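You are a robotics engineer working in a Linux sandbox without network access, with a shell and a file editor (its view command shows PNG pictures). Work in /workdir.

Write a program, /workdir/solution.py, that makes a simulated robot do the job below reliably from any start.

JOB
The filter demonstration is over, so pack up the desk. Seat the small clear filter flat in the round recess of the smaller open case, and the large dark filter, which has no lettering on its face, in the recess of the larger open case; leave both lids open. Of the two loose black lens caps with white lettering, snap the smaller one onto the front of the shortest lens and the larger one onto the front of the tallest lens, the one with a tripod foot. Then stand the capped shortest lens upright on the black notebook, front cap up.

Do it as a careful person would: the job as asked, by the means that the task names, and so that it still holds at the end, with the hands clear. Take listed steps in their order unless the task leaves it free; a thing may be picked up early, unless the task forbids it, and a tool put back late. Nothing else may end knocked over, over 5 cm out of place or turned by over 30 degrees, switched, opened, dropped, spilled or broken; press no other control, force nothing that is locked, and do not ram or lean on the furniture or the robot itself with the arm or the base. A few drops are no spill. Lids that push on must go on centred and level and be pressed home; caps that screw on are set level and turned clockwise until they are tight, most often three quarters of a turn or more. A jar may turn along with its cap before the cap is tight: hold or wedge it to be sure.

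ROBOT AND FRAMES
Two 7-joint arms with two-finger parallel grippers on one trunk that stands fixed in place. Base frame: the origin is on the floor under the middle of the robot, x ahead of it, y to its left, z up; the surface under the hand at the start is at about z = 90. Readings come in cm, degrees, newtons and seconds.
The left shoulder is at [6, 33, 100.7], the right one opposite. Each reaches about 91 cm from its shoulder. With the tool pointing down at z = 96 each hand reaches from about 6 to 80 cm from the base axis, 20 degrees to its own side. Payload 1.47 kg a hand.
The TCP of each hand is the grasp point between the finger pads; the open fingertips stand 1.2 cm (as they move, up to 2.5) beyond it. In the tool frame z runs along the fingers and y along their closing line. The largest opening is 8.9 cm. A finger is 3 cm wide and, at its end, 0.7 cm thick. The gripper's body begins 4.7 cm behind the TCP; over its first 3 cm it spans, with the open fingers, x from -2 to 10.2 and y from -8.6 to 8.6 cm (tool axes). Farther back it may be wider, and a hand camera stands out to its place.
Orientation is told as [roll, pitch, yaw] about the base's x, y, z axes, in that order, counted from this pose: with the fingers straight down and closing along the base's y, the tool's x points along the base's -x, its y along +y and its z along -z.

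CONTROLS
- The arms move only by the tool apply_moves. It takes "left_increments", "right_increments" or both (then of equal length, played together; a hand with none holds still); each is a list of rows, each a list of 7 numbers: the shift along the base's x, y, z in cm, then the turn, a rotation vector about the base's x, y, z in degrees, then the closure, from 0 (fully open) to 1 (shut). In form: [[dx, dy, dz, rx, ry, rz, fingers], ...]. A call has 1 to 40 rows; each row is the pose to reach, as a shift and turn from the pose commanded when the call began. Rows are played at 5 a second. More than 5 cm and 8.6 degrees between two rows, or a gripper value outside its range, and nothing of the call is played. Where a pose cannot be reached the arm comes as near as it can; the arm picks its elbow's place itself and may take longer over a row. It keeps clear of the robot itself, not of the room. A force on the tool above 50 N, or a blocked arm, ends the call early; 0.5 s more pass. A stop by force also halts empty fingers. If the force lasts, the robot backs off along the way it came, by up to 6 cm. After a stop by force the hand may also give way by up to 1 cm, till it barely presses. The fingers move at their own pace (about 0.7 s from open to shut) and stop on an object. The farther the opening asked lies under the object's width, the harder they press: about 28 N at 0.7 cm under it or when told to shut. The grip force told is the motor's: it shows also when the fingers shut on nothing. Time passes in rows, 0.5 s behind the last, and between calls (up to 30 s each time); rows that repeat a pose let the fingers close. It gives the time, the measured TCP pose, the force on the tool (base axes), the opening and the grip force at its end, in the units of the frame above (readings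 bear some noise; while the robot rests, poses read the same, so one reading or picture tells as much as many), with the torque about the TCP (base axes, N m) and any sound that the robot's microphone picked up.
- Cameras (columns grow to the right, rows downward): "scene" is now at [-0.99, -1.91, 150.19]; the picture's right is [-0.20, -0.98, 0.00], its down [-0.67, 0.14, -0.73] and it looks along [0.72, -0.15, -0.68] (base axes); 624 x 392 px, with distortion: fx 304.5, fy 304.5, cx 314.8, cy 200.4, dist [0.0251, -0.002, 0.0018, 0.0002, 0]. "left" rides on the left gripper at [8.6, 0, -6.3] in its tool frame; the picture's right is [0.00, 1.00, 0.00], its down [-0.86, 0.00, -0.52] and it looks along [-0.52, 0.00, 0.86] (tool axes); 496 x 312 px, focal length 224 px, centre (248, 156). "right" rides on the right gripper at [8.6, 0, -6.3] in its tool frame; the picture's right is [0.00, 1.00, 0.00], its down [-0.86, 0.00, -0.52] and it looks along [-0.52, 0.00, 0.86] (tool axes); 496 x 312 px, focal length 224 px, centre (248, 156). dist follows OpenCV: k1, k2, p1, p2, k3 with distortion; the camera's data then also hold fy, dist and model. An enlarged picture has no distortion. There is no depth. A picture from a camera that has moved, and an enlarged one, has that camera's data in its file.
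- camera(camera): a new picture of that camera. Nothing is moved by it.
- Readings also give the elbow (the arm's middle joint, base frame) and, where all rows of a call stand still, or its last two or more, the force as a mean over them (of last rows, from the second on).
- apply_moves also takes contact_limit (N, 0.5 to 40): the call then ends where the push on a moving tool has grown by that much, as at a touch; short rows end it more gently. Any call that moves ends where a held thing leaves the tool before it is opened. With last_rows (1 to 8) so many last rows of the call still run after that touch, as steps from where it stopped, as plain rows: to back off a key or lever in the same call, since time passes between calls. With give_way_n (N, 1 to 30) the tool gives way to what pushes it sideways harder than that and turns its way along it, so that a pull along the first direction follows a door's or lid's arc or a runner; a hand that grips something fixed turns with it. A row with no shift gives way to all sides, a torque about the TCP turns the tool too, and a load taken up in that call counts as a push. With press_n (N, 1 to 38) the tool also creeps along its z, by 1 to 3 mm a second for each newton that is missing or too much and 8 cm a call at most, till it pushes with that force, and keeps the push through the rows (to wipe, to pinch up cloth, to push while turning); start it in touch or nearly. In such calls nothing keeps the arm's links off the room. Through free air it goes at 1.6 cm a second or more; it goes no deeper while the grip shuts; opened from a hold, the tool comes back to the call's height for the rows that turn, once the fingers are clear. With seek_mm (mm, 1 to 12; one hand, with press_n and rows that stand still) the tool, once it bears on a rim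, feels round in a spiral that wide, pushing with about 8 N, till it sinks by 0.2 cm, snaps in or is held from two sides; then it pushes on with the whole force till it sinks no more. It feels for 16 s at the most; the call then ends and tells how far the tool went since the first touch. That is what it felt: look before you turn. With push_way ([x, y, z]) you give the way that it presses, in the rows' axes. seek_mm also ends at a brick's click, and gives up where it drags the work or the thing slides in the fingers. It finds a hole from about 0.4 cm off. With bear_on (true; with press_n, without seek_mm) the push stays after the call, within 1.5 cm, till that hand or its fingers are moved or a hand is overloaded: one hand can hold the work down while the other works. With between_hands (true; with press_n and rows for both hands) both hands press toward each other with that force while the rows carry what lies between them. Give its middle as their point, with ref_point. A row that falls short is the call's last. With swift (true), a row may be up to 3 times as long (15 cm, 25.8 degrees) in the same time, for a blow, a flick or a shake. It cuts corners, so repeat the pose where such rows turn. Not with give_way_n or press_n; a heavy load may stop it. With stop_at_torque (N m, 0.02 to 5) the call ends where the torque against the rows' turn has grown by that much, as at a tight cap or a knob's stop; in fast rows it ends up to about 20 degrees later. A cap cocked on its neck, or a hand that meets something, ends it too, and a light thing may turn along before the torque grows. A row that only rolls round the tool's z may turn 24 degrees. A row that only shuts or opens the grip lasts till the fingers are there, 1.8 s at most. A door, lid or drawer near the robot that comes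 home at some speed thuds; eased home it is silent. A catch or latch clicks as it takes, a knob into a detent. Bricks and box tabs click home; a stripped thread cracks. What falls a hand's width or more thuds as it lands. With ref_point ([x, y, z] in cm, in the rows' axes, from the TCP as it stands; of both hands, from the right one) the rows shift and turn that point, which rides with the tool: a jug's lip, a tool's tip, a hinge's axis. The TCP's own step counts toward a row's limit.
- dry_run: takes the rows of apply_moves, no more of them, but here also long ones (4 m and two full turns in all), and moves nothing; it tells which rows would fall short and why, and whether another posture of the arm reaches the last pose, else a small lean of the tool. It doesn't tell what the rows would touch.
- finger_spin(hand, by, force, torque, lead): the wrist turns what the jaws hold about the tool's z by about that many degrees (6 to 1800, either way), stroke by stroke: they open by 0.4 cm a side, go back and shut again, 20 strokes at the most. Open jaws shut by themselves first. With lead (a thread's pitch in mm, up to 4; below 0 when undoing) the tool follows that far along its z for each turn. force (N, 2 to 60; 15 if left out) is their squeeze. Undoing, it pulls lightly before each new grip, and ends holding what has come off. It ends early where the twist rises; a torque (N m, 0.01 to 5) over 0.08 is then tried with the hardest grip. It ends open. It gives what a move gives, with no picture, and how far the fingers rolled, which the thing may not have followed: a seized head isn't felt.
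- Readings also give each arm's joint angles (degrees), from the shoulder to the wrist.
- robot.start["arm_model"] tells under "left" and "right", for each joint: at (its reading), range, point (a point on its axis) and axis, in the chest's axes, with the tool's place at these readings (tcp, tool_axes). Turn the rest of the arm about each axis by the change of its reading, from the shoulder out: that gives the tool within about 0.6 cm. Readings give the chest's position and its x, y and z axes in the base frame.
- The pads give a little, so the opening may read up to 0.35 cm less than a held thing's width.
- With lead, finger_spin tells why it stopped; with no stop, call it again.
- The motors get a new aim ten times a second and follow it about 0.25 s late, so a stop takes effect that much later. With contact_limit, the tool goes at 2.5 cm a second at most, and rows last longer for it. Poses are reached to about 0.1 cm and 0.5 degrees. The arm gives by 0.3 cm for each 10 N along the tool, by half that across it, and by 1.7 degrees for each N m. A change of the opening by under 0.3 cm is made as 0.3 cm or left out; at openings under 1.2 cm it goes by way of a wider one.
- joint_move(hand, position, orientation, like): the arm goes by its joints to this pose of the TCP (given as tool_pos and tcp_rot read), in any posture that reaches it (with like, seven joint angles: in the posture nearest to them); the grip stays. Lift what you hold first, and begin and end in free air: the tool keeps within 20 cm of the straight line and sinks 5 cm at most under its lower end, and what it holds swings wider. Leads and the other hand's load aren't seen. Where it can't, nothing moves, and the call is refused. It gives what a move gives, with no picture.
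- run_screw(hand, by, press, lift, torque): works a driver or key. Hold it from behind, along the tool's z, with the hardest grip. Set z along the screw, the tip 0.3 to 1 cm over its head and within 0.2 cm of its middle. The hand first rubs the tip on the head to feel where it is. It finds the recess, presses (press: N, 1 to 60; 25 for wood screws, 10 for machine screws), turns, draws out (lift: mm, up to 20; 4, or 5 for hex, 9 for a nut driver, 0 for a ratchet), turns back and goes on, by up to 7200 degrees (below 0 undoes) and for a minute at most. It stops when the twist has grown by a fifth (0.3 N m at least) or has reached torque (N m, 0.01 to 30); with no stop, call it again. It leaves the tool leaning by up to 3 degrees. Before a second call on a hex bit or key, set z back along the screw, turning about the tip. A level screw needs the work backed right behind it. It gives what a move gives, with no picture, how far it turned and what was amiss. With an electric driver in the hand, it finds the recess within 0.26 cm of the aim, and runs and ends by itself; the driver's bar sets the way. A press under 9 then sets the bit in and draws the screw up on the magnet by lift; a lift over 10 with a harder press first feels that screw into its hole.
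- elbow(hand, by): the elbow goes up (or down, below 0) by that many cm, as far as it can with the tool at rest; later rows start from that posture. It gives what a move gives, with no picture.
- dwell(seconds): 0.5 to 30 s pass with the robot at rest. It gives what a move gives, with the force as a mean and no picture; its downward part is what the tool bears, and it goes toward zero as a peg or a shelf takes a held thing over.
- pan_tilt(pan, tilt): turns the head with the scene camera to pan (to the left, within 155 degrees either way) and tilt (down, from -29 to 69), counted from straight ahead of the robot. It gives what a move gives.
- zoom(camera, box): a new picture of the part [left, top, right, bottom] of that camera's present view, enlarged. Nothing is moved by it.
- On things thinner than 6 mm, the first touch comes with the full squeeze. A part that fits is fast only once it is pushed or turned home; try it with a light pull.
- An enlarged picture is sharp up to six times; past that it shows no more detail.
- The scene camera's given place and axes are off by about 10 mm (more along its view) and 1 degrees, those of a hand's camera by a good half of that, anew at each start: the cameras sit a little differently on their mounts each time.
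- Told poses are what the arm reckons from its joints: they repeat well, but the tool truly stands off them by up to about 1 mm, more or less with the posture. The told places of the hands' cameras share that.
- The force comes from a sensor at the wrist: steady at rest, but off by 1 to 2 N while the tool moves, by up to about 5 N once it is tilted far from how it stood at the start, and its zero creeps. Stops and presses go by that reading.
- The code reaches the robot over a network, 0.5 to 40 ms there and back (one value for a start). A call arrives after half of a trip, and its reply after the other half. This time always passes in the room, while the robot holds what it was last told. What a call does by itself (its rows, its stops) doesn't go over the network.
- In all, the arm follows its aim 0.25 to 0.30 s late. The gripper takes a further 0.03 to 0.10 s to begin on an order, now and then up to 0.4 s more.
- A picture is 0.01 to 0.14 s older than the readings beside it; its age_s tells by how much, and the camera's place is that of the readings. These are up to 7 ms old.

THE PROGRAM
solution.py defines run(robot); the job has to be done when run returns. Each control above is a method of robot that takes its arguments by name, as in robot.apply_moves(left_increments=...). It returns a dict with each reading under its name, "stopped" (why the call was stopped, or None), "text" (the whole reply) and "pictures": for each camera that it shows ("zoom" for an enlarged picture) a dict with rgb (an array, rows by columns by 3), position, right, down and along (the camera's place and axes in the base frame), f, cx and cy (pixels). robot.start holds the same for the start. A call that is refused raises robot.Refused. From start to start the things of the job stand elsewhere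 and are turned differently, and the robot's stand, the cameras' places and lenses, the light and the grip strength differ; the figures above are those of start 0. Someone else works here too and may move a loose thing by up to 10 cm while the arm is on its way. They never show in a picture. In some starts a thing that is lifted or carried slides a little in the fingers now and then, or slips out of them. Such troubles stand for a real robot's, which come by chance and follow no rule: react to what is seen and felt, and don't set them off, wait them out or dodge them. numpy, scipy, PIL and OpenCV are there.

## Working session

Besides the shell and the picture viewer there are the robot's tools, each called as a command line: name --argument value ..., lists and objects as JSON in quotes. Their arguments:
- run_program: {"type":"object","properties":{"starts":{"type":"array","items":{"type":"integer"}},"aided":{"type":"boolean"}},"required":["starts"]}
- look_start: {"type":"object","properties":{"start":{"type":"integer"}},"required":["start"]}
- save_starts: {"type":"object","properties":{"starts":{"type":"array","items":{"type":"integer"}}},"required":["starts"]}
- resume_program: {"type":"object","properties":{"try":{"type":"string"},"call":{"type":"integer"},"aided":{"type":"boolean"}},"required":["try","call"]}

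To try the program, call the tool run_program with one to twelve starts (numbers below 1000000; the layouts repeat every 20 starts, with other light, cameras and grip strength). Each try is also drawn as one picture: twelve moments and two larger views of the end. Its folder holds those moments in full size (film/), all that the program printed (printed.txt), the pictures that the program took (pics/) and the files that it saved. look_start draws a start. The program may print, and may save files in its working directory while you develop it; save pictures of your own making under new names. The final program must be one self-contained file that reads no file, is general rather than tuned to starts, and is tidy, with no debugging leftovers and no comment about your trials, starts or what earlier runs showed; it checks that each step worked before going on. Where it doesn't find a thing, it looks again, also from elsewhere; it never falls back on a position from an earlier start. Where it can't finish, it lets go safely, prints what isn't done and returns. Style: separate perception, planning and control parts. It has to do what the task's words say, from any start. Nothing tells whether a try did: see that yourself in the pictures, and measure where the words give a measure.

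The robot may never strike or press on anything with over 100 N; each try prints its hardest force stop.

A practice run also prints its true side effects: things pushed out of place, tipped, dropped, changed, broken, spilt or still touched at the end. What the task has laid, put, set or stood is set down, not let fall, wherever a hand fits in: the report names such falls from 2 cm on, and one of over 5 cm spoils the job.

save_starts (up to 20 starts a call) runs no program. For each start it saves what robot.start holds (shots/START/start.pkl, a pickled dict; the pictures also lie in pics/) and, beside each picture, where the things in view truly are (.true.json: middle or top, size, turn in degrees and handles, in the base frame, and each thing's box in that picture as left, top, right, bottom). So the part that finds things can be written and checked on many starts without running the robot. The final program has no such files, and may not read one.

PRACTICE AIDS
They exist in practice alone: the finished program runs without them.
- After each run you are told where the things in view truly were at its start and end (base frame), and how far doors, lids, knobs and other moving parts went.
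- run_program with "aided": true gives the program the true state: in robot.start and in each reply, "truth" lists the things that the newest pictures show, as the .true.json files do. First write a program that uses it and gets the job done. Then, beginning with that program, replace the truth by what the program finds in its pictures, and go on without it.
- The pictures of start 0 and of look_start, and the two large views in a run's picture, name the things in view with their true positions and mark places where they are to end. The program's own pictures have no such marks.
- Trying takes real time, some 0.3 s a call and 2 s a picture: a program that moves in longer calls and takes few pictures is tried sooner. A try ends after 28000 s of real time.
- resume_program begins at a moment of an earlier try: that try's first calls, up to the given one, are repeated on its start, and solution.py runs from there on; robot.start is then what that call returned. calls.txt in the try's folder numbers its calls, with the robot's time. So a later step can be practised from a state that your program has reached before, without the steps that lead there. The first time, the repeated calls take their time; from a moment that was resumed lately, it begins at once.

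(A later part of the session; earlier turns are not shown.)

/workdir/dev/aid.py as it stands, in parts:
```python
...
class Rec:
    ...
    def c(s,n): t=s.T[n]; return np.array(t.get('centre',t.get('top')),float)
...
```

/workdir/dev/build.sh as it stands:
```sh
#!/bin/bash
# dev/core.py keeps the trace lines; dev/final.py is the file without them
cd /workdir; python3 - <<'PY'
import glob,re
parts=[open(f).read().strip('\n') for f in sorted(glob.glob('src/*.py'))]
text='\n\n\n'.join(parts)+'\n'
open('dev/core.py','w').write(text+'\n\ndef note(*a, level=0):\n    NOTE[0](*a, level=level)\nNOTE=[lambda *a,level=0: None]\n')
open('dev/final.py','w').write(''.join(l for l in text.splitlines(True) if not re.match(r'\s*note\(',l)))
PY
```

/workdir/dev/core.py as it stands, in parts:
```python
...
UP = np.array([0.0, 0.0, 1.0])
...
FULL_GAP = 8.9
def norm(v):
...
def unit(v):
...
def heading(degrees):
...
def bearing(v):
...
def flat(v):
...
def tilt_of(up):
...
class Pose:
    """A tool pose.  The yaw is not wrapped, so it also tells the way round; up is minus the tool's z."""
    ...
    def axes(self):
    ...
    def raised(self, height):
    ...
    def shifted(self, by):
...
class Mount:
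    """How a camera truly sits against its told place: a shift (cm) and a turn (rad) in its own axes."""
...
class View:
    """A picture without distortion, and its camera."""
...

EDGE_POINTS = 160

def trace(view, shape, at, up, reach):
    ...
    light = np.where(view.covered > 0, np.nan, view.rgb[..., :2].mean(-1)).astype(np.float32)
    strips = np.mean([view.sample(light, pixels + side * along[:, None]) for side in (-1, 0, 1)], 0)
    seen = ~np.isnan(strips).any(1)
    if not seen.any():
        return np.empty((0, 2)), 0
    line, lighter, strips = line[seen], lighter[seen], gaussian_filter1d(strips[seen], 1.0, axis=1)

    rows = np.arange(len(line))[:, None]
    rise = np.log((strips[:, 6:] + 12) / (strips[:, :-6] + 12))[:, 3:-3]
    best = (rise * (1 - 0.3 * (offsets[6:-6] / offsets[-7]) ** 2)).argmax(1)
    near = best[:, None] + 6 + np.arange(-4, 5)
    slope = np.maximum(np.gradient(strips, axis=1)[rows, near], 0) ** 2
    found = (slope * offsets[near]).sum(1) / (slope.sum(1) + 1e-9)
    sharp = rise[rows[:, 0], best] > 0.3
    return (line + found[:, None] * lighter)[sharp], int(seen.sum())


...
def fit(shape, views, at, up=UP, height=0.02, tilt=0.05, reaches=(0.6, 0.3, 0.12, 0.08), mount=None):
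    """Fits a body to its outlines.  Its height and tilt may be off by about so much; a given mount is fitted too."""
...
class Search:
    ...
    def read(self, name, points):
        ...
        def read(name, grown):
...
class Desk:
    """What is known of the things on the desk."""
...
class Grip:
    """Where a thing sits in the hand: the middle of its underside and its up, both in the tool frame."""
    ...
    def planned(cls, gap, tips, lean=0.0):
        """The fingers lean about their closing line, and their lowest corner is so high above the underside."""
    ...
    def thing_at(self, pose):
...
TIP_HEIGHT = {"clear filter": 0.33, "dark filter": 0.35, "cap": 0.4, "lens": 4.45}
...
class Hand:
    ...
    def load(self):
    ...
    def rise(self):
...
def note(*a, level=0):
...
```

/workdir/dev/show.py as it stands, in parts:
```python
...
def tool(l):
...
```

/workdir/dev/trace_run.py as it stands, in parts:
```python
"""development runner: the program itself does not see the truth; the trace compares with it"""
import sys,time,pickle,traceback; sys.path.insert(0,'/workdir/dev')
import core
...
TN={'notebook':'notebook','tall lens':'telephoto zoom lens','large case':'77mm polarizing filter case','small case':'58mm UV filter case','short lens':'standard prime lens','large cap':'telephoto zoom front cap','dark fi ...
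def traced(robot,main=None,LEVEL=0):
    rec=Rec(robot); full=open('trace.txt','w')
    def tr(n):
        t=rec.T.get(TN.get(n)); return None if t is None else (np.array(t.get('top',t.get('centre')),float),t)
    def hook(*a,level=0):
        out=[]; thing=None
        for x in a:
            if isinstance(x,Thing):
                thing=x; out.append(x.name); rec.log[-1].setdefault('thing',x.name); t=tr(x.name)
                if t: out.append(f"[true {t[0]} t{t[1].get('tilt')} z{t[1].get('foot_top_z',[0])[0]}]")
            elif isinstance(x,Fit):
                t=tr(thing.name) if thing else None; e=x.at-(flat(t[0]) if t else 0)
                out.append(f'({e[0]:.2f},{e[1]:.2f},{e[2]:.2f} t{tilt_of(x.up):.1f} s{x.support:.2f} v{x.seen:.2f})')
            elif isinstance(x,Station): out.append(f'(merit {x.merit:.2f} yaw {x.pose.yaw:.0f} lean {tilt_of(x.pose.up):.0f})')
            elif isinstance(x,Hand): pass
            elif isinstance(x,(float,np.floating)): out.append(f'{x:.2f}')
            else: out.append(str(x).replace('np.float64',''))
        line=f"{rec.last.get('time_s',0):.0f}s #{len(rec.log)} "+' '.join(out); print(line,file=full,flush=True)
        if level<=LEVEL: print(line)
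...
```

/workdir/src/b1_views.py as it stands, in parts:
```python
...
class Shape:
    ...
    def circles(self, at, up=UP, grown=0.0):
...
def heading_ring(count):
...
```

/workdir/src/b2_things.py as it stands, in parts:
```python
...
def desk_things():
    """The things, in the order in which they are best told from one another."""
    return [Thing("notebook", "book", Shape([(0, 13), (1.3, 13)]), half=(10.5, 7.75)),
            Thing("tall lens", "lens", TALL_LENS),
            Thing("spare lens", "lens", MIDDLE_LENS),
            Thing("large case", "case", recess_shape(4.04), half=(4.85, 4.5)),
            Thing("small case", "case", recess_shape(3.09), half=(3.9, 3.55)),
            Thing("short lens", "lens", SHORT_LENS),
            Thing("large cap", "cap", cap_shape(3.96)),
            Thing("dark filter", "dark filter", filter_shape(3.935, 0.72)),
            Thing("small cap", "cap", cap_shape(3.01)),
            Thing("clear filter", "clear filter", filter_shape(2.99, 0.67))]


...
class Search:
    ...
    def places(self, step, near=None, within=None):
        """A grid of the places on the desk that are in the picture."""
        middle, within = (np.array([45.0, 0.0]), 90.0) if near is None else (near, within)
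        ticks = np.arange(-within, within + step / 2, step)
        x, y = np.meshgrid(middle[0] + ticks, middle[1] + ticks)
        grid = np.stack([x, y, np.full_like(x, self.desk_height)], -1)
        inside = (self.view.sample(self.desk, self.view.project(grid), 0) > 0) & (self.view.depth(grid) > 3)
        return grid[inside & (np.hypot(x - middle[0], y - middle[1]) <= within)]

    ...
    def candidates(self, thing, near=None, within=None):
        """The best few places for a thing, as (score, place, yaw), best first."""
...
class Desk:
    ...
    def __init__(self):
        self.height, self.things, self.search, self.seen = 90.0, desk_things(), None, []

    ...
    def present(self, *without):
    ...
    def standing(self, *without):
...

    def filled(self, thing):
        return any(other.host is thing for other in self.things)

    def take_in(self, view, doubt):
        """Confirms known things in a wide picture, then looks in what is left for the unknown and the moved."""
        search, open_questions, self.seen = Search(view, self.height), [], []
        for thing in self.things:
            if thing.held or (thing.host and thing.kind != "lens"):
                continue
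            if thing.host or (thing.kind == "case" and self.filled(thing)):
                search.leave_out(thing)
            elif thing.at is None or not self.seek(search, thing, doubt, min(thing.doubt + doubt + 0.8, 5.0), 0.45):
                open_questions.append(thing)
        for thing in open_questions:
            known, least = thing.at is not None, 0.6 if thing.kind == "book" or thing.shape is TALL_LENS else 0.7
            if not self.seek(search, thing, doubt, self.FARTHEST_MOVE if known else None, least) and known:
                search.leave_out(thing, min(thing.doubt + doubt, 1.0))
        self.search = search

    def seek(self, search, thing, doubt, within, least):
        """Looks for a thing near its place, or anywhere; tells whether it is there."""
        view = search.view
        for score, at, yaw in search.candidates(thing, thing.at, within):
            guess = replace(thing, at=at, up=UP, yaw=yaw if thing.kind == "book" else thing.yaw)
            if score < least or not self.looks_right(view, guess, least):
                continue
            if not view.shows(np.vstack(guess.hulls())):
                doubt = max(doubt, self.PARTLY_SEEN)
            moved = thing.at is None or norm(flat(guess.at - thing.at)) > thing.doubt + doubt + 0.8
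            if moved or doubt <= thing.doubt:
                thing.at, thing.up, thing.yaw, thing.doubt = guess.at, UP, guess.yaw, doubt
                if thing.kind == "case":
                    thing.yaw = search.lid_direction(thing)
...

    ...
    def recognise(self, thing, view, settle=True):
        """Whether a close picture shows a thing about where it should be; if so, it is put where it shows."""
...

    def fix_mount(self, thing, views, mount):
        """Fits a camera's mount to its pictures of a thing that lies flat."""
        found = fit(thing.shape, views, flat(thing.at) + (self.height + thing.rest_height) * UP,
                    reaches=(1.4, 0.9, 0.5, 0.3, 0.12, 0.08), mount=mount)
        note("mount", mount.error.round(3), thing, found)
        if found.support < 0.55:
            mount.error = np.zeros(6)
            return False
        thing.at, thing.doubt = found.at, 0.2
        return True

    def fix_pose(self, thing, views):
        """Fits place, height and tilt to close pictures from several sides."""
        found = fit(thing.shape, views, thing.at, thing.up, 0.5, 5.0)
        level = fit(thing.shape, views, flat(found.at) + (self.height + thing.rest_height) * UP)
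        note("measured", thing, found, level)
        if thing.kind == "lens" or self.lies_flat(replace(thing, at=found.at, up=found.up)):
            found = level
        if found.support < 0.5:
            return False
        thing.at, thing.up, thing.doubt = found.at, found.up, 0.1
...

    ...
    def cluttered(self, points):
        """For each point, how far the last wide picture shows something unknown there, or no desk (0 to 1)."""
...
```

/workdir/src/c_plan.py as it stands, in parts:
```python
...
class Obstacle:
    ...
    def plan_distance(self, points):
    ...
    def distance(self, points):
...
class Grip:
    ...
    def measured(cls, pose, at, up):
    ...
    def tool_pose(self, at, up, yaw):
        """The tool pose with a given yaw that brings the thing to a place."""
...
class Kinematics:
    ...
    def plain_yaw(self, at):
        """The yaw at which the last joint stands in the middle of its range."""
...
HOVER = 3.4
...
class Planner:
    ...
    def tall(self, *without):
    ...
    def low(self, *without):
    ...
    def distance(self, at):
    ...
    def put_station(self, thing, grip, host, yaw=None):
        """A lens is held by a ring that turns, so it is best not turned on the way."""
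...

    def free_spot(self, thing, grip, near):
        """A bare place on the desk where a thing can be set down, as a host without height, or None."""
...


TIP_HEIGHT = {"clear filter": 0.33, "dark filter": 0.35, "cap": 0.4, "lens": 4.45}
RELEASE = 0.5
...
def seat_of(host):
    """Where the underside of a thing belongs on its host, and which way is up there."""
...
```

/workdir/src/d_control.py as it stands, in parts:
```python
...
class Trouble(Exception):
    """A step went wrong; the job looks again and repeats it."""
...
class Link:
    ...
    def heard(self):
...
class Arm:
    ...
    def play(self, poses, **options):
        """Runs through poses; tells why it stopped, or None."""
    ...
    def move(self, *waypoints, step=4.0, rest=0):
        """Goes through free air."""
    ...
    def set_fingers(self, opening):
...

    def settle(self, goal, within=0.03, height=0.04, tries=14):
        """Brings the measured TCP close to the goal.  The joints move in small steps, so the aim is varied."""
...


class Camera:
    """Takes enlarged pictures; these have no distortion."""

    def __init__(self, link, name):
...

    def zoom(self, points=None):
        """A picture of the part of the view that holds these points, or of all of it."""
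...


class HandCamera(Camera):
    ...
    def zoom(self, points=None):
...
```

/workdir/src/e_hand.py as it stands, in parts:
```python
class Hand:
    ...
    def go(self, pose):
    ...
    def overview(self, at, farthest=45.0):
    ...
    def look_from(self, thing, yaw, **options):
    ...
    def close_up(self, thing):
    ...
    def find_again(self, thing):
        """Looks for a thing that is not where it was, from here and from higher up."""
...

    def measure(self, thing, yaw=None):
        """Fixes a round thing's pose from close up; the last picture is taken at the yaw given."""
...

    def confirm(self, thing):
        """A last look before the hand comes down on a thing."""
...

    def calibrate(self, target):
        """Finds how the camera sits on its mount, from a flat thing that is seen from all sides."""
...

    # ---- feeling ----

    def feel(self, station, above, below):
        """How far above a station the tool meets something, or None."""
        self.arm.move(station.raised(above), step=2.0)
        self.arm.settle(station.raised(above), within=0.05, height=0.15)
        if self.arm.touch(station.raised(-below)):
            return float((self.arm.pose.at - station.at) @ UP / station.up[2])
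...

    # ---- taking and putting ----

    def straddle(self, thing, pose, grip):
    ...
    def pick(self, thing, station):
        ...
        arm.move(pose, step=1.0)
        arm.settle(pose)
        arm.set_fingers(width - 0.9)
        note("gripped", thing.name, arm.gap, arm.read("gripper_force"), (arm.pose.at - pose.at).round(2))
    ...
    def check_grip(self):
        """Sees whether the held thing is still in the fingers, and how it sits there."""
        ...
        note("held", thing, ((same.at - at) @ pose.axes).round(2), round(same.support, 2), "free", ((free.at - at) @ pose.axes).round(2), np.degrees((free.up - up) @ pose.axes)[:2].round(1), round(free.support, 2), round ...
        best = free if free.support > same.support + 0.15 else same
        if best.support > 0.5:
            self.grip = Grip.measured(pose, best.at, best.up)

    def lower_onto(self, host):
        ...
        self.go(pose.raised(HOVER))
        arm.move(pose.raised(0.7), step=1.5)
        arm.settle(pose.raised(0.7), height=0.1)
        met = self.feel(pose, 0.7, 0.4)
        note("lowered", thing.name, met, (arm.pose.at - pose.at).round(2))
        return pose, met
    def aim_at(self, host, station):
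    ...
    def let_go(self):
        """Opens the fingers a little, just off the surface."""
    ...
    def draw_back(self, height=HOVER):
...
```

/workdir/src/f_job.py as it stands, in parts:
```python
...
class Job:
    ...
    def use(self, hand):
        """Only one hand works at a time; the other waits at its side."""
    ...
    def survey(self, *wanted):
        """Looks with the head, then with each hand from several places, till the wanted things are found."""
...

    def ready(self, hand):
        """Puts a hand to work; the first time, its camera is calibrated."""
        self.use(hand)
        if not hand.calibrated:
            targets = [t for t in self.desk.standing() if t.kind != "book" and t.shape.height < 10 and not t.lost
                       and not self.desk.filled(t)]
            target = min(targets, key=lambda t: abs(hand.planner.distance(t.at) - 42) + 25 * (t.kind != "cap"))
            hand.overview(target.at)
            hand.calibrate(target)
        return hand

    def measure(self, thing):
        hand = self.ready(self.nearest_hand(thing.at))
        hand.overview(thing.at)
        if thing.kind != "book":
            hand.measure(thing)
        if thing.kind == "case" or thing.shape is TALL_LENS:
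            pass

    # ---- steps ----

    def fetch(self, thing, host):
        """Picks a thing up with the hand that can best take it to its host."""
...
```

View /workdir/view/a.png

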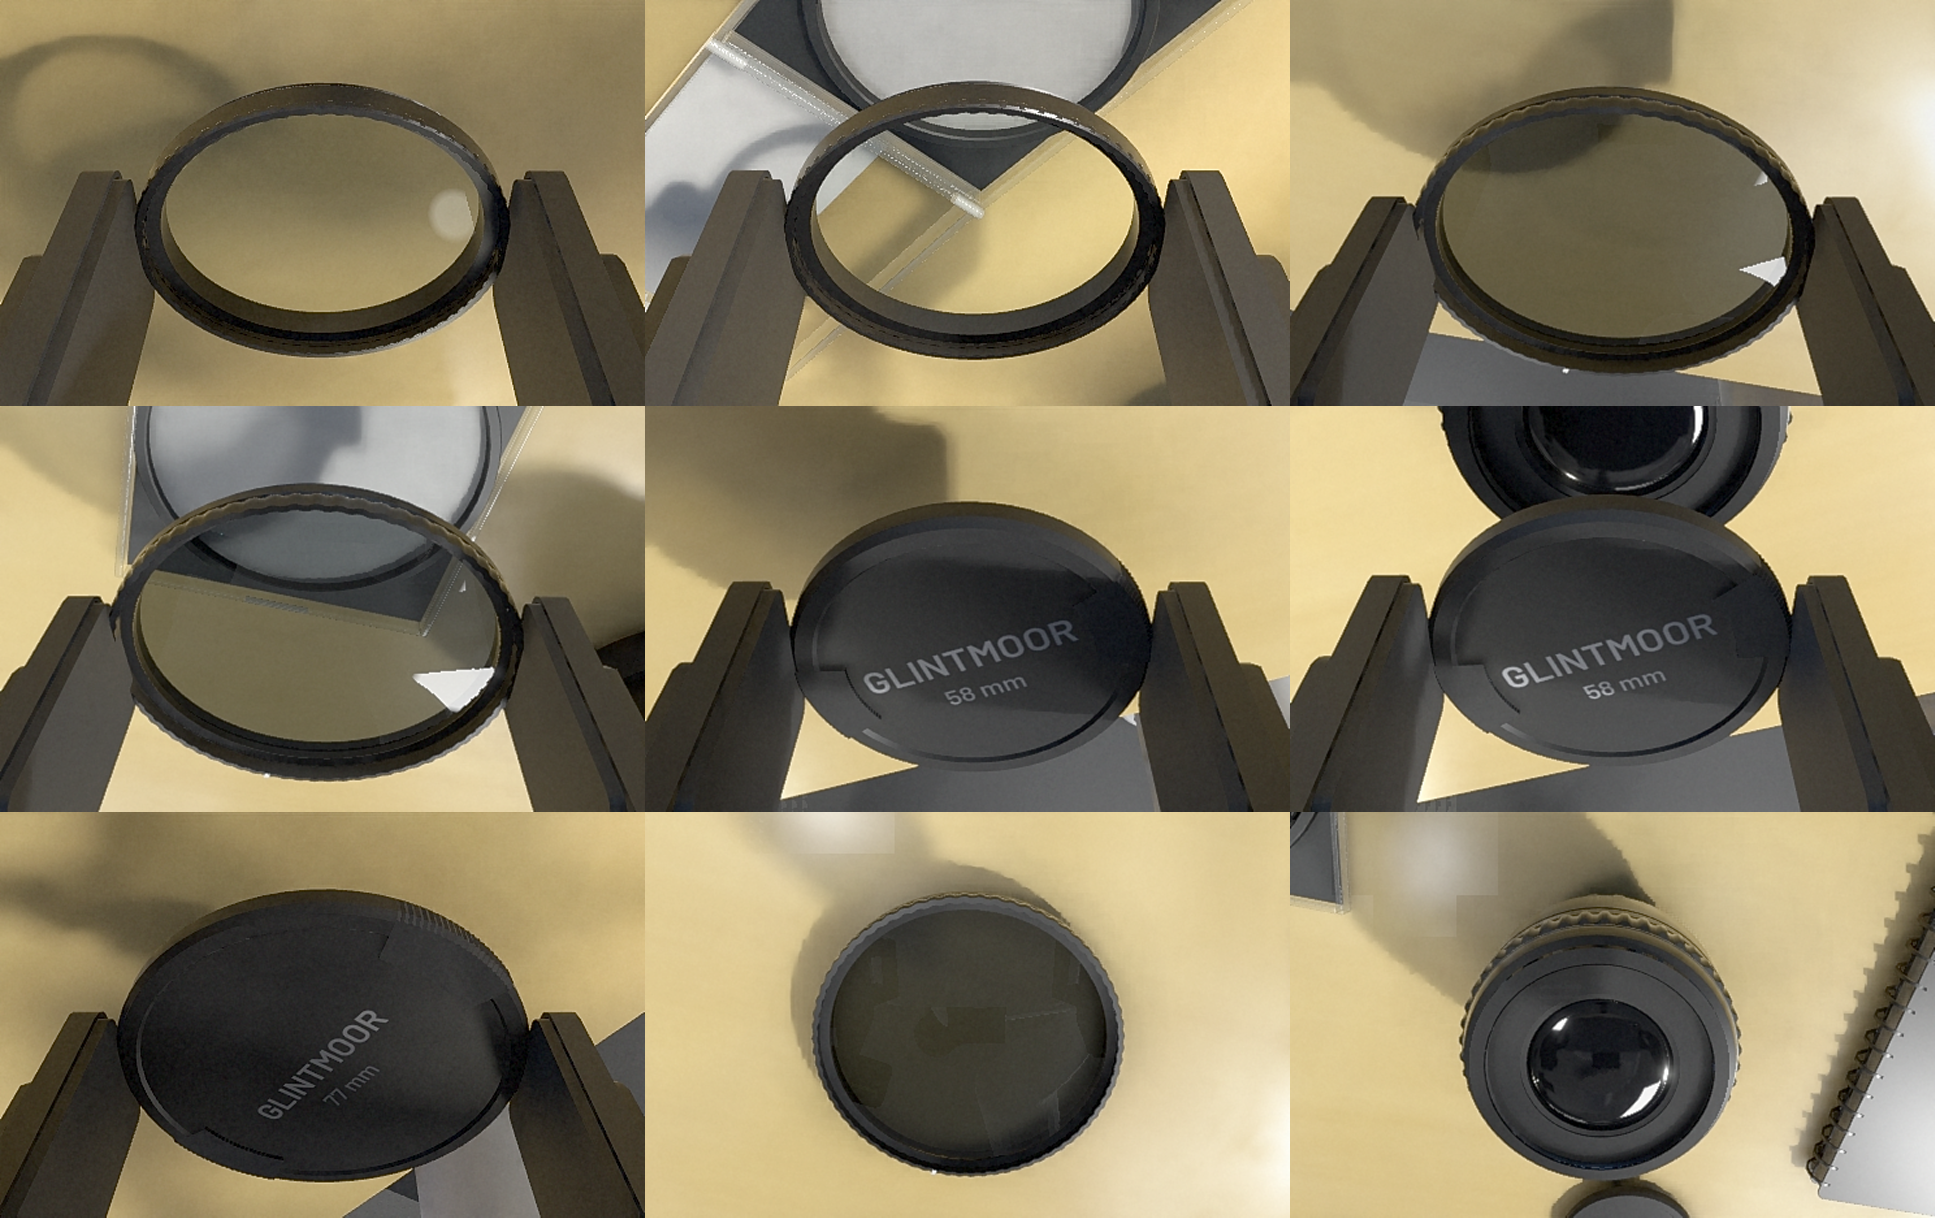

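```bash
cd /workdir; python3 - <<'E'
p='src/b1_views.py'; s=open(p).read()
s=s.replace("rise = np.log((strips[:, 6:] + 12) / (strips[:, :-6] + 12))[:, 3:-3]","rise = np.log((strips[:, 6:] + EDGE_FLOOR) / (strips[:, :-6] + EDGE_FLOOR))[:, 3:-3]")
s=s.replace("sharp = rise[rows[:, 0], best] > 0.3","sharp = rise[rows[:, 0], best] > EDGE_STEP")
s=s.replace("EDGE_POINTS = 160","EDGE_POINTS, EDGE_FLOOR, EDGE_STEP = 160, 12.0, 0.3")
open(p,'w').write(s)
E
dev/build.sh; cd dev; cat > bench.py <<'E'
from show import *
import core
def view(l):
    m=Mount(); m.error=l['err']; v=View(l['pic'],m); v.covered=np.unpackbits(l['covered'])[:v.covered.size].reshape(v.covered.shape); return v
def true(l,n):
    t=l['T'][TN[n]]; c=np.array(t.get('top',t.get('centre')),float); c[2]=90.32 if 'case' in n else 90.; return c,t
if __name__=='__main__':
  L=load('016'); D=Desk()
  for fl,st in((12,.3),(40,.2),(80,.14),(200,.08)):
    core.EDGE_FLOOR,core.EDGE_STEP=fl,st; print(fl,st)
    for n,idx in(('clear filter',(16,17)),('dark filter',(33,34)),('short lens',(40,41)),('small cap',(43,44)),('large cap',(53,54)),('tall lens',(50,51)),('small case',(13,14))):
        V=[view(L[i-1]) for i in idx]; c,_=true(L[idx[0]-1],n); f=fit(D[n].shape,V,c+[.2,.1,.05],UP,.5,5.); print('  ',n,(f.at-c).round(2),round(tilt_of(f.up),1),round(f.support,2))
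    for n,i in(('clear filter',19),('clear filter',21),('dark filter',36),('dark filter',38),('small cap',46),('small cap',48),('large cap',56)):
        l=L[i-1]; p,g=tool(l); sh=D[n].shape; G=Grip.planned(2*sh.radius,TIP_HEIGHT[D[n].kind]); at,up=G.thing_at(p); v=view(l)
        a=fit(sh,[v],at,up,reaches=(.3,.12,.08)); f=fit(sh,[v],at,up,.3,5.); print('   held',n,((a.at-at)@p.axes).round(2),round(a.support,2),((f.at-at)@p.axes).round(2),np.degrees((f.up-up)@p.axes)[:2].round(1),round(f.support,2))
E
python3 bench.py
```

```text
12 0.3
   clear filter [ 0.03  0.03 -0.  ] 3.8 0.74
   dark filter [ 0.07 -0.07  0.08] 1.9 0.71
   short lens [-0.16 -0.34  0.07] 4.2 0.71
   small cap [ 0.06 -0.11  0.04] 0.3 0.75
   large cap [ 0.   -0.04  0.03] 1.3 0.94
   tall lens [-0.06 -0.04  0.03] 0.2 0.86
   small case [0.07 0.03 0.05] 0.1 1.0
   held clear filter [-0.07 -0.06  0.01] 0.73 [-0.15 -0.1   0.11] [0.  1.7] 0.88
   held clear filter [-0.07 -0.06  0.01] 0.87 [-0.04 -0.05 -0.02] [-0.4  0.3] 0.91
   held dark filter [-0.18  0.05  0.  ] 0.53 [-0.15  0.1   0.06] [-1.5 -1.7] 0.92
   held dark filter [-0.13 -0.09  0.01] 0.42 [-0.37  0.05  0.28] [ 0.7 -1.1] 0.87
   held small cap [-0.12  0.1  -0.01] 0.79 [-0.14  0.01  0.07] [-1.1  2.9] 0.85
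   held small cap [ 0.05 -0.13 -0.  ] 0.41 [-0.21  0.01  0.16] [0.6 4. ] 0.57
   held large cap [ 0.09 -0.05 -0.01] 0.79 [ 0.12 -0.06 -0.06] [-0.1  0.7] 0.88
40 0.2
   clear filter [0.04 0.   0.  ] 0.6 0.72
   dark filter [ 0.07 -0.07  0.08] 1.4 0.66
   short lens [-0.14 -0.36  0.07] 4.2 0.78
   small cap [ 0.06 -0.11  0.04] 0.2 0.75
   large cap [ 0.01 -0.04  0.03] 1.2 0.92
   tall lens [-0.06 -0.04  0.03] 0.2 0.84
   small case [0.07 0.03 0.05] 0.1 1.0
   held clear filter [-0.07 -0.06  0.01] 0.74 [-0.17 -0.1   0.13] [0.3 1.7] 0.88
   held clear filter [-0.07 -0.06  0.01] 0.88 [-0.01 -0.04 -0.04] [-0.6  0.6] 0.95
   held dark filter [-0.18  0.05  0.  ] 0.58 [-0.13  0.1   0.04] [-1.7 -1.7] 0.94
   held dark filter [-0.15 -0.03  0.01] 0.43 [-0.26  0.06  0.17] [-0.2 -1. ] 0.89
   held small cap [-0.12  0.1  -0.01] 0.8 [-0.14  0.01  0.07] [-1.1  2.9] 0.86
   held small cap [ 0.05 -0.14 -0.  ] 0.42 [-0.21  0.01  0.16] [0.4 4. ] 0.54
   held large cap [ 0.09 -0.05 -0.01] 0.78 [ 0.12 -0.06 -0.05] [-0.1  0.7] 0.89
80 0.14
   clear filter [0.04 0.   0.01] 0.4 0.76
   dark filter [ 0.07 -0.07  0.08] 1.4 0.71
   short lens [-0.15 -0.35  0.07] 4.2 0.78
   small cap [ 0.06 -0.12  0.04] 0.1 0.76
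   large cap [ 0.01 -0.04  0.03] 1.2 0.91
   tall lens [-0.06 -0.04  0.03] 0.2 0.85
   small case [0.07 0.03 0.05] 0.2 1.0
   held clear filter [-0.07 -0.06  0.01] 0.76 [-0.17 -0.1   0.13] [0.3 1.6] 0.88
   held clear filter [-0.07 -0.06  0.01] 0.88 [-0.01 -0.04 -0.04] [-0.6  0.6] 0.94
   held dark filter [-0.18  0.05  0.  ] 0.59 [-0.14  0.1   0.04] [-1.6 -1.8] 0.95
   held dark filter [-0.17  0.01  0.01] 0.46 [-0.2   0.08  0.1 ] [-0.8 -1. ] 0.85
   held small cap [-0.12  0.1  -0.01] 0.8 [-0.14  0.01  0.07] [-1.1  2.9] 0.85
   held small cap [ 0.05 -0.14 -0.  ] 0.41 [-0.21  0.01  0.16] [0.5 3.9] 0.55
   held large cap [ 0.09 -0.05 -0.01] 0.78 [ 0.12 -0.06 -0.06] [-0.1  0.7] 0.89
200 0.08
   clear filter [0.04 0.   0.01] 0.2 0.72
   dark filter [ 0.07 -0.07  0.08] 1.4 0.7
   short lens [-0.13 -0.36  0.07] 4.2 0.79
   small cap [ 0.06 -0.12  0.04] 0.3 0.76
   large cap [ 0.01 -0.04  0.03] 1.1 0.89
   tall lens [-0.06 -0.04  0.03] 0.3 0.82
   small case [0.07 0.03 0.05] 0.2 1.0
   held clear filter [-0.07 -0.06  0.01] 0.75 [-0.19 -0.1   0.14] [0.4 1.7] 0.89
   held clear filter [-0.07 -0.06  0.01] 0.88 [-0.01 -0.04 -0.04] [-0.6  0.6] 0.95
   held dark filter [-0.18  0.05  0.  ] 0.59 [-0.14  0.1   0.04] [-1.6 -1.8] 0.93
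   held dark filter [-0.17  0.04  0.  ] 0.49 [-0.17  0.08  0.07] [-1.  -1.1] 0.87
   held small cap [-0.12  0.1  -0.01] 0.79 [-0.14  0.01  0.08] [-1.1  2.9] 0.86
   held small cap [ 0.05 -0.14 -0.  ] 0.41 [-0.2   0.01  0.15] [0.3 3.9] 0.54
   held large cap [ 0.09 -0.05 -0.01] 0.78 [ 0.12 -0.06 -0.06] [-0.1  0.7] 0.89
```

```bash
cd /workdir; sed -n 150,175p runs/016_start20/calls.txt; cat dev/xlib.py | sed -n 1,80p
```

```text
150 232.3 s apply_moves
151 233.3 s apply_moves
152 234.0 s apply_moves
153 236.5 s apply_moves
154 237.2 s apply_moves
155 238.4 s apply_moves
156 239.3 s apply_moves
157 240.3 s apply_moves
158 243.1 s apply_moves
159 244.2 s apply_moves
160 245.8 s joint_move
161 245.8 s zoom
162 248.9 s joint_move
163 251.2 s apply_moves
164 251.2 s zoom
165 255.4 s apply_moves
166 255.5 s zoom
167 258.1 s apply_moves
168 259.1 s apply_moves
169 260.4 s joint_move
170 260.4 s zoom
171 263.1 s joint_move
172 265.6 s apply_moves
173 265.6 s zoom
174 269.4 s apply_moves
175 269.5 s zoom
import numpy as np, pickle, os, cv2
from scipy.spatial.transform import Rotation as Rot
R0=np.diag([-1.,1,-1])
def Rof(rpy): return Rot.from_euler('xyz',rpy,degrees=True).as_matrix()@R0
class X:
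    def __init__(s,robot):
        s.r=robot; s.last=robot.start; s.cl={'left':0.,'right':0.}
        s.cmd={h:(np.array(robot.start[h+'_tool_pos']),Rof(robot.start[h+'_tcp_rot'])) for h in ('left','right')}
        s.T={}; s.upd(robot.start); s.log=[]
    def upd(s,r):
        if 'left_tool_pos' in r: s.last=r
        t=r.get('truth')
        if t:
            if isinstance(t,dict) and 'things' in t: t=t['things']
            for x in t: s.T[x['name']]=x
        return r
    def pos(s,h): return np.array(s.last[h+'_tool_pos'])
    def R(s,h): return Rof(s.last[h+'_tcp_rot'])
    def go(s,h,p=None,rpy=None,cl=None,step=4.0,hold=0,turn=None,**kw):
        p0,Ra=s.cmd[h]
        p=p0 if p is None else np.array(p,float)
        Rb=Ra if rpy is None else Rof(rpy)
        rv=Rot.from_matrix(Rb@Ra.T).as_rotvec(degrees=True)
        if turn is not None: rv=np.array([0,0,turn],float); Rb=Rot.from_rotvec(rv,degrees=True).as_matrix()@Ra
        if cl is not None: s.cl[h]=cl
        n=int(max(1,np.ceil(np.linalg.norm(p-p0)/step),np.ceil(np.linalg.norm(rv)/8)))
        rows=[[*((p-p0)*k/n),*(rv*k/n),s.cl[h]] for k in range(1,n+1)]
        rows+=[rows[-1]]*hold
        r=s.upd(s.r.apply_moves(**{h+'_increments':[[float(v) for v in x] for x in rows]},**kw))
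        if r['stopped'] or kw.get('press_n'): s.cmd[h]=(s.pos(h),s.R(h))
        else: s.cmd[h]=(p,Rb)
        return r
    def snap(s,cam,box=None,tag=''):
        r=s.r.zoom(camera=cam,box=box) if box else s.r.camera(camera=cam)
        s.upd(r)
        p=r['pictures']['zoom' if box else cam]
        s.log.append(dict(tag=tag,cam=cam,box=box,pic=p,read={k:v for k,v in s.last.items() if k not in('pictures','truth')},T=dict(s.T)))
        return p
    def save(s,n): pickle.dump(s.log,open(n,'wb'))
def proj(p,X):
    d=np.array(X)-p['position']; z=d@p['along']
    return p['cx']+p['f']*(d@p['right'])/z, p['cy']+p['f']*(d@p['down'])/z
GAPS=[0,3.55,5.38,6.27,7.07,8.0,8.9]; TIPS=[2.44,2.45,2.23,2.07,1.89,1.58,1.23]
def tip(g): return float(np.interp(g,GAPS,TIPS))
def clo(g): return float(np.clip(1-g/8.9,0,1))
def brief(r,h):
    ex={k:v for k,v in r.items() if not k.startswith(('left','right','chest','head')) and k not in('text','truth','pictures','stopped','time_s')}
    return f"t={r['time_s']} p={r[h+'_tool_pos']} rot={r[h+'_tcp_rot']} F={r[h+'_force']} T={r[h+'_ft_torque']} gap={r[h+'_finger_gap']} g={r[h+'_gripper_force']} {(r['stopped'] or '')[:60]} {ex or ''}"
def zoomat(x,h,c,w,tag,full=False):
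    c=np.array(c,float)
    p=x.snap(h,tag=tag)
    u,v=proj(p,c); d=(c-p['position'])@p['along']; w=w*p['f']/d; hh=w*312/496
    box=[max(0,int(u-w)),max(0,int(v-hh)),min(496,int(u+w)),min(312,int(v+hh))]
    return x.snap(h,box,tag)
def settle(x,h,p,n=3,tol=0.015):
    for i in range(n):
        e=np.array(p)-x.pos(h)
        if np.abs(e[:2]).max()<tol: break
        r=x.go(h,x.cmd[h][0]+e); print('    settle',np.round(e,2),'->',np.round(np.array(p)-x.pos(h),2))
```

```bash
cd /workdir; python3 - <<'E'
p='src/b1_views.py'; s=open(p).read()
s=s.replace("EDGE_POINTS, EDGE_FLOOR, EDGE_STEP = 160, 12.0, 0.3","EDGE_POINTS, EDGE_FLOOR, EDGE_STEP = 160, 70.0, 0.15")
open(p,'w').write(s)

p='src/d_control.py'; s=open(p).read()
old=s[s.index("    def settle(self"):s.index("\n\nclass Camera")]
new='''    def press(self, force, **options):
        """Pushes along the tool for a moment; gives the force that was reached."""
        stopped = self.play([self.aim] * 6, press_n=force, **options)
        self.aim = replace(self.aim, at=self.pose.at)
        if stopped:
            raise Trouble(f"the {self.side} arm could not press: {stopped}")
        return float(self.read("force") @ self.aim.up)

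    def settle(self, goal, sideways=0.03, height=0.04):
        """Brings the measured TCP close to the goal.  The joints move in small steps, so the aim is varied."""
        for attempt in range(25):
            error, slack = goal.at - self.pose.at, 1 + attempt / 8
            if norm(error[:2]) <= sideways * slack and abs(error[2]) <= height * slack:
                note("settled", attempt, error.round(2), level=1)
                return
            up = unit(goal.up + flat(self.dither.uniform(-0.005, 0.005, 3)))
            self.play([Pose(goal.at + np.clip(error / 2, -0.05, 0.05), goal.yaw, up)])
'''
s=s.replace(old,new)
open(p,'w').write(s)

p='src/b2_things.py'; s=open(p).read()
old=s[s.index("    def fix_mount(self"):s.index("    def fix_pose(self")]
new='''    def fix_mount(self, thing, views, mount):
        """Fits a camera's mount to its pictures of one thing, but for its place along the tool."""
        found = fit(thing.shape, views, thing.at, UP, 0.02, 5.0 if thing.kind == "case" else 0.05,
                    (1.4, 0.9, 0.5, 0.3, 0.12, 0.08), mount)
        note("mount", mount.error.round(3), thing, found)
        if found.support < 0.6:
            mount.error = np.zeros(6)
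            return False
        thing.at, thing.up, thing.doubt = found.at, found.up, 0.4
        return True

    def fix_mount_height(self, thing, views, mount):
        """Fits a camera's place along the tool to its pictures of a thing that lies flat."""
        found = fit(thing.shape, views, thing.at, UP, 1.0, reaches=(0.9, 0.5, 0.3, 0.12, 0.08))
        note("mount height", thing, found)
        if found.support > 0.5:
            mount.error[:3] += (self.height + thing.rest_height - found.at[2]) * UP @ views[0].told_axes
        return found.support > 0.5

'''
s=s.replace(old,new)
s=s.replace("known, least = thing.at is not None,","known, least = thing.at is not None and not thing.lost,")
s=s.replace("moved = thing.at is None or norm","moved = thing.at is None or thing.lost or norm")
s=s.replace("search.candidates(thing, thing.at, within)","search.candidates(thing, within and thing.at, within)" ) if False else s
s=s.replace("        middle, within = (np.array([45.0, 0.0]), 90.0) if near is None else (near, within)","        middle, within = (np.array([45.0, 0.0]), 90.0) if within is None else (near, within)")
open(p,'w').write(s)

p='src/e_hand.py'; s=open(p).read()
old=s[s.index("    def calibrate(self"):s.index("    # ---- feeling")]
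new='''    def views_all_round(self, thing, spins, heights):
        """Close pictures of a thing from several sides; it is looked for anew if it moves meanwhile."""
        for _ in range(3):
            views, plain = [], self.arm.kinematics.plain_yaw(thing.at)
            for spin, choices in product(spins, heights):
                self.look_from(thing, plain + spin, heights=choices)
                views.append(self.close_up(thing))
                if not self.desk.recognise(thing, views[-1], settle=self.calibrated):
                    break
            else:
                return views
            self.find_again(thing)
        raise Trouble(f"the {thing.name} does not stay in sight")

    def calibrate(self, target, level):
        """Finds how the camera sits on its mount, from a sharp target and, if that is tilted, a level thing."""
        self.arm.set_fingers(FULL_GAP)
        views = self.views_all_round(target, (-120, 0, 120), ((15, 19, 25), (7, 10, 13)))
        done = self.desk.fix_mount(target, views, self.camera.mount)
        if done and tilt_of(target.up) > 1.0:
            views = self.views_all_round(level, (60, -60), ((10, 14, 18),))
            done = self.desk.fix_mount_height(level, views, self.camera.mount)
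        if not done:
            raise Trouble(f"the {self.side} camera could not be calibrated")
        self.calibrated = True

'''
s=s.replace(old,new)
old=s[s.index("    def measure(self"):s.index("    def confirm(self")]
new='''    def measure(self, thing):
        """Fixes a round thing's pose from close up."""
        self.arm.set_fingers(self.arm.opening if self.held else FULL_GAP)
        spin = self.arm.aim.yaw - self.arm.kinematics.plain_yaw(thing.at)
        views = self.views_all_round(thing, (60, -60) if spin > 0 else (-60, 60), ((9, 12, 17, 25),))
        if not self.desk.fix_pose(thing, views):
            raise Trouble(f"the {thing.name} could not be measured")

'''
s=s.replace(old,new)
s=s.replace('''        self.arm.move(station.raised(above), step=2.0)
        self.arm.settle(station.raised(above), within=0.05, height=0.15)
''','''        self.arm.move(station.raised(above), step=2.0)
        self.arm.settle(station.raised(above), sideways, 0.1)
''').replace("def feel(self, station, above, below):","def feel(self, station, above, below, sideways=0.1):")
s=s.replace('''    # ---- taking and putting ----
''','''    def feel_desk(self, near):
        """Finds the desk's height with the fingertips, on a bare spot."""
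        grip = Grip.planned(TOUCH_GAP, 0.0)
        for at in self.planner.bare_places(near, 5.0):
            station = self.planner.station(grip, at, UP, TOUCH_GAP, [])
            if station and station.merit > 3:
                self.go(station.pose.raised(HOVER + 2))
                self.arm.set_fingers(TOUCH_GAP)
                met = self.feel(station.pose, HOVER, 3.0)
                self.draw_back(HOVER + 1)
                if met is not None:
                    return at[2] + met
        raise Trouble("the fingers did not find the desk")

    # ---- taking and putting ----
''')
s=s.replace("        arm.settle(pose)\n","        arm.settle(pose, 0.1, 0.03)\n")
s=s.replace('''        arm.move(pose.raised(0.7), step=1.5)
        arm.settle(pose.raised(0.7), height=0.1)
        met = self.feel(pose, 0.7, 0.4)
''','''        met = self.feel(pose, 1.5, -0.45)
        met = self.feel(pose, 0.45, 0.4, sideways=0.03) if met is None else met
''')
s=s.replace('''        best = free if free.support > same.support + 0.15 else same
        if best.support > 0.5:
            self.grip = Grip.measured(pose, best.at, best.up)
''','''        note("true in hand", thing, pose, self.grip)
''')
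open(p,'w').write(s)

p='src/c_plan.py'; s=open(p).read()
old=s[s.index("    def free_spot(self"):s.index("TIP_HEIGHT =")]
new='''    def bare_places(self, near, radius):
        """Places in the last wide picture with nothing but desk around them, the nearest first."""
        known = self.tall() + self.low()
        around = np.vstack([share * radius * heading_ring(16) for share in (0.3, 0.7, 1)])
        for at in sorted(self.desk.search.places(2.0, near, 30.0), key=lambda place: norm(flat(place - near))):
            if min(o.plan_distance(at) for o in known) > radius and self.desk.cluttered(at + around).max() < 0.5:
                yield at


TOUCH_GAP = 2.5
'''
s=s.replace(old,new)
open(p,'w').write(s)

p='src/f_job.py'; s=open(p).read()
old=s[s.index("    def ready(self"):s.index("    def measure(self")]
new='''    def ready(self, hand):
        """Puts a hand to work; the first time, its camera is calibrated, on an empty recess if one is near."""
        self.use(hand)
        if not hand.calibrated:
            def effort(thing):
                return abs(hand.planner.distance(thing.at) - 42)

            flat_things = [t for t in self.desk.standing() if t.kind != "book" and t.shape.height < 10 and not t.lost
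                           and not self.desk.filled(t)]
            target = min(flat_things, key=lambda t: effort(t) + {"large case": 0, "small case": 12}.get(t.name, 30))
            level = min(flat_things, key=lambda t: effort(t) + 30 * (t.kind != "cap"))
            hand.overview(target.at)
            if not self.desk.felt:
                self.desk.set_height(hand.feel_desk(target.at))
            hand.calibrate(target, level)
        return hand

'''
s=s.replace(old,new)
open(p,'w').write(s)
p='src/b2_things.py'; s=open(p).read()
s=s.replace('''    def filled(self''','''    def set_height(self, height):
        note("desk height", height)
        for thing in self.present():
            thing.at = thing.at + (height - self.height) * UP
        self.height, self.felt = height, True

    def filled(self''').replace("self.height, self.things, self.search, self.seen = 90.0, desk_things(), None, []","self.height, self.felt, self.things, self.search, self.seen = 90.0, False, desk_things(), None, []")
open(p,'w').write(s)

p='dev/trace_run.py'; s=open(p).read()
s=s.replace("        out=[]; thing=None\n","""        out=[]; thing=None
        if a[0]=='true in hand':
            _,th,pose,g=a; t=tr(th.name); c=t[0].copy(); c[2]=(t[1]['foot_top_z'][0]+t[1]['foot_top_z'][1])/2 if 0 else c[2]
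            a=('   true-grip',((c-(MID[th.name])*pose.axes@g.up-pose.at)@pose.axes-g.at).round(2),'tilt',t[1]['tilt'])
""").replace("def traced(","MID={'clear filter':.335,'dark filter':.22,'small cap':.39,'large cap':.39,'short lens':3.55}\ndef traced(")
open(p,'w').write(s)
E
dev/build.sh; cat > solution.py <<'E'
import sys; sys.path.insert(0,'/workdir/dev')
from trace_run import *
def main(robot):
    J=Job(robot); d=J.desk; J.survey(*[t for t in d.things if t.name!='spare lens'])
    for c,l in(('small cap','short lens'),('large cap','tall lens')):
      for k in range(3):
       try:
        cap,lens=d[c],d[l]; h=J.fetch(cap,lens); a=h.arm
        st=h.planner.put_station(cap,h.grip,lens,a.aim.yaw); h.aim_at(lens,st); h.check_grip()
        base=h.grip.tool_pose(*seat_of(lens),st.pose.yaw); h.go(base.raised(HOVER))
        for off in(.45,.3,.2,.12,0):
            p=base.shifted(off*heading(bearing(base.at-a.kinematics.shoulder)+90))
            met=h.feel(p,.5,.4,.03); s=f'off {off} met {met:.2f} at {(a.pose.at-base.at).round(2)}'
            snd=''
            if met<.22:
              for f in(10,15,19,23,27,31,35):
                F=a.press(f); snd=J.link.heard(); s+=f"\n    {f}: {a.read('force')} {(a.pose.at-base.at).round(2)} {snd}"
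                if snd: break
            h.camera.zoom(np.vstack(lens.shape.circles(lens.at))); T=robot.T
            print(s,T[TN[c]]['centre'],T[TN[c]]['tilt'],T[TN[l]]['centre'])
            if snd: break
            a.move(base.raised(1.5)); 
        h.let_go(); cap.host=lens; h.draw_back(); h.camera.zoom(); print('end',T[TN[c]]['centre'],T[TN[c]]['foot_top_z'],T[TN[c]]['tilt'],T[TN[l]]['centre']); break
       except Trouble as e:
        print('TROUBLE',e)
        for h in J.hands:
            if h.held: t=h.held; t.held=False; t.lost=True; h.held=None
        J.survey(d[c],d[l])
def run(robot): traced(robot,main)
E
```

```text
(no output)
```

run_program --starts '[24]' --aided true

```text
start 24: the program ran to its end; ended at 253 s after 168 calls; force stops 0; side effects: none; picture: runs/017_start24/film.png
truly, at the start (base frame, cm): 58mm UV filter middle [42.2, 4.5, 90.3], turned 61.0 degrees; 58mm UV filter case top [65.7, 1.0, 90.3], turned 129.0 degrees; 77mm polarizing filter middle [34.0, -8.0, 90.2], turned -90.0 degrees; 77mm polarizing filter case top [49.0, -8.0, 90.3], turned 90.0 degrees; standard prime lens middle [43.0, -21.0, 93.6], turned -90.0 degrees; telephoto zoom lens middle [47.0, 20.0, 101.5], turned -90.0 degrees; standard prime rear cap middle [43.0, -21.0, 90.7], turned -90.0 degrees; notebook middle [46.2, -38.9, 90.6], turned -5.0 degrees; telephoto lens focus ring middle [47.0, 20.0, 107.3], turned to 0.0 degrees (shut 0.0, open 110.0); telephoto lens zoom ring middle [47.0, 20.0, 102.5], turned to 0.0 degrees (shut 0.0, open 80.0); standard lens focus ring middle [43.0, -21.0, 94.9], turned to 0.0 degrees (shut 0.0, open 110.0); tripod collar middle [47.0, 18.6, 97.2], turned to 0.0 degrees (shut 0.0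, open 90.0); standard prime front cap middle [32.0, -24.0, 90.4], turned -90.0 degrees; telephoto zoom front cap middle [33.0, 20.0, 90.4], turned -90.0 degrees; 77mm polarizer ring middle [34.0, -8.0, 90.6], turned to -0.0 degrees (shut 0.0, open 360.0); telephoto zoom rear cap middle [47.0, 20.0, 90.7], turned -90.0 degrees
truly, at the end (base frame, cm): 58mm UV filter middle [42.2, 4.5, 90.3], turned 61.0 degrees; 58mm UV filter case top [65.7, 1.0, 90.3], turned 129.0 degrees; 77mm polarizing filter middle [34.0, -8.0, 90.2], turned -90.0 degrees; 77mm polarizing filter case top [49.0, -8.0, 90.3], turned 90.0 degrees; standard prime lens middle [43.0, -21.0, 93.6], turned -90.0 degrees; telephoto zoom lens middle [47.0, 20.0, 101.5], turned -90.0 degrees; standard prime rear cap middle [43.0, -21.0, 90.7], turned -90.0 degrees; notebook middle [46.2, -38.9, 90.6], turned -5.0 degrees; telephoto zoom front cap middle [47.0, 20.0, 112.3], turned -82.0 degrees; telephoto lens focus ring middle [47.0, 20.0, 107.3], turned to 0.0 degrees (shut 0.0, open 110.0); telephoto lens zoom ring middle [47.0, 20.0, 102.5], turned to 0.0 degrees (shut 0.0, open 80.0); tripod collar middle [47.1, 18.7, 97.2], turned to 0.0 degrees (shut 0.0, open 90.0); telephoto zoom rear cap middle [47.0, 20.0, 90.7], turned -90.0 degrees; 58mm UV filter case middle [65.7, 1.0, 90.4], turned 129.0 degrees; 77mm polarizing filter case middle [49.0, -8.0, 90.4], turned 90.0 degrees; 58mm UV filter case lid middle [71.8, 6.0, 90.5], turned to 175.0 degrees (shut 0.0, open 175.0)
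truly, parts that move: telephoto lens focus ring turns from 0 (shut) to 110 (open) degrees: 0 at the start, 0 to 0 on the way, 0 at the end; telephoto lens zoom ring turns from 0 (shut) to 80 (open) degrees: 0 at the start, 0 to 0 on the way, 0 at the end; standard lens focus ring turns from 0 (shut) to 110 (open) degrees: 0 at the start, 0 to 0 on the way, 0 at the end; tripod collar turns from 0 (shut) to 90 (open) degrees: 0 at the start, 0 to 0 on the way, 0 at the end; 77mm polarizer ring turns from 0 (shut) to 360 (open) degrees: -0 at the start, -0 to -0 on the way, -0 at the end; 77mm polarizing filter case lid turns from 0 (shut) to 175 (open) degrees: 175 at the start, 175 to 175 on the way, 175 at the end; 58mm neutral density filter case lid turns from 0 (shut) to 175 (open) degrees: -0 at the start, -0 to -0 on the way, -0 at the end; 77mm UV filter case lid turns from 0 (shut) to 175 (open) degrees: -0 at the start, -0 to -0 on the way, -0 at the end
6,90.30 t0.1 s0.96 v1.00)
66s #11 measured short lens [true [ 43.  -21.   93.6] t0 z90.8] (-0.39,0.19,89.63 t3.8 s0.29 v1.00) (0.03,0.03,89.97 t0.0 s0.58 v1.00)
82s #14 measured small cap [true [ 32.  -24.   90.4] t0 z90.0] (0.26,0.57,90.68 t25.8 s0.36 v1.00) (0.30,0.29,89.98 t0.0 s0.28 v1.00)
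TROUBLE the small cap could not be measured
97s #17 measured short lens [true [ 43.  -21.   93.6] t0 z90.8] (-0.41,0.06,89.76 t4.8 s0.32 v1.00) (0.05,0.03,89.97 t0.0 s0.61 v1.00)
112s #20 measured small cap [true [ 32.  -24.   90.4] t0 z90.0] (0.30,0.64,90.87 t28.7 s0.36 v1.00) (0.37,0.54,89.98 t0.0 s0.28 v1.00)
TROUBLE the small cap could not be measured
128s #23 measured short lens [true [ 43.  -21.   93.6] t0 z90.8] (-0.33,-0.08,89.89 t4.7 s0.61 v1.00) (0.03,0.04,89.97 t0.0 s0.61 v1.00)
143s #26 measured small cap [true [ 32.  -24.   90.4] t0 z90.0] (0.29,0.67,90.86 t29.3 s0.36 v1.00) (0.35,0.51,89.98 t0.0 s0.23 v1.00)
TROUBLE the small cap could not be measured
174s #33 mount [-0.159  0.676  0.468  0.002 -0.005 -0.002] large case [true [49.  -8.  90.3] t0 z90.0] (-0.03,0.03,90.30 t0.2 s1.00 v1.00)
190s #36 measured tall lens [true [ 47.   20.  101.5] t0 z90.8] (-0.73,0.28,89.98 t2.1 s0.76 v1.00) (-0.04,-0.00,89.98 t0.0 s0.79 v1.00)
206s #39 measured large cap [true [33.  20.  90.4] t0 z90.0] (-0.05,0.03,89.95 t1.5 s0.89 v1.00) (-0.03,0.03,89.96 t0.0 s0.89 v1.00)
206s #39 plan left (merit 4.29 yaw 134 lean 0)
213s #40 confirmed large cap [true [33.  20.  90.4] t0 z90.0] (-0.03,0.03,89.95 t0.0 s0.93 v1.00)
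221s #40 desk touch 0.02
223s #40 gripped large cap 7.92 21.7 [0.02 0.01 0.02]
225s #41 held large cap [true [33.  20.  93.7] t0 z93.3] [0.05 0.03 0.01] 0.94 free [0.04 0.04 0.01] [-0.1  0.7] 0.95 0.73
225s #41    true-grip [0.06 0.01 0.05] tilt 0
228s #42 confirmed tall lens [true [ 47.   20.  101.5] t0 z90.8] (-0.09,0.00,89.98 t0.0 s0.79 v0.61)
228s #43 held large cap [true [ 45.4  21.2 116. ] t0 z115.6] [ 0.08  0.02 -0.  ] 0.50 free [ 0.01  0.11 -0.02] [-1.   1.5] 0.64 0.74
228s #43    true-grip [ 0.04 -0.    0.  ] tilt 0
off 0.45 met 0.30 at [0.17 0.44 0.3 ] [47.1, 20.4, 112.6] 0 [47.0, 20.0, 101.5]
off 0.3 met 0.30 at [0.09 0.26 0.3 ] [47.1, 20.2, 112.6] 0 [47.0, 20.0, 101.5]
off 0.2 met 0.21 at [0.04 0.11 0.21]
    10: [-0.8 -0.6 10. ] [0.08 0.1  0.17] 
    15: [-0.9 -0.6 14.7] [0.11 0.13 0.15] 
    19: [-1.5 -0.7 18. ] [0.11 0.1  0.03] snap [47.1, 20.1, 112.4] 0 [47.1, 20.1, 101.5]
end [47.0, 20.0, 112.3] [112.0, 112.7] 0 [47.0, 20.0, 101.5]
cpu 7 pics 47
```

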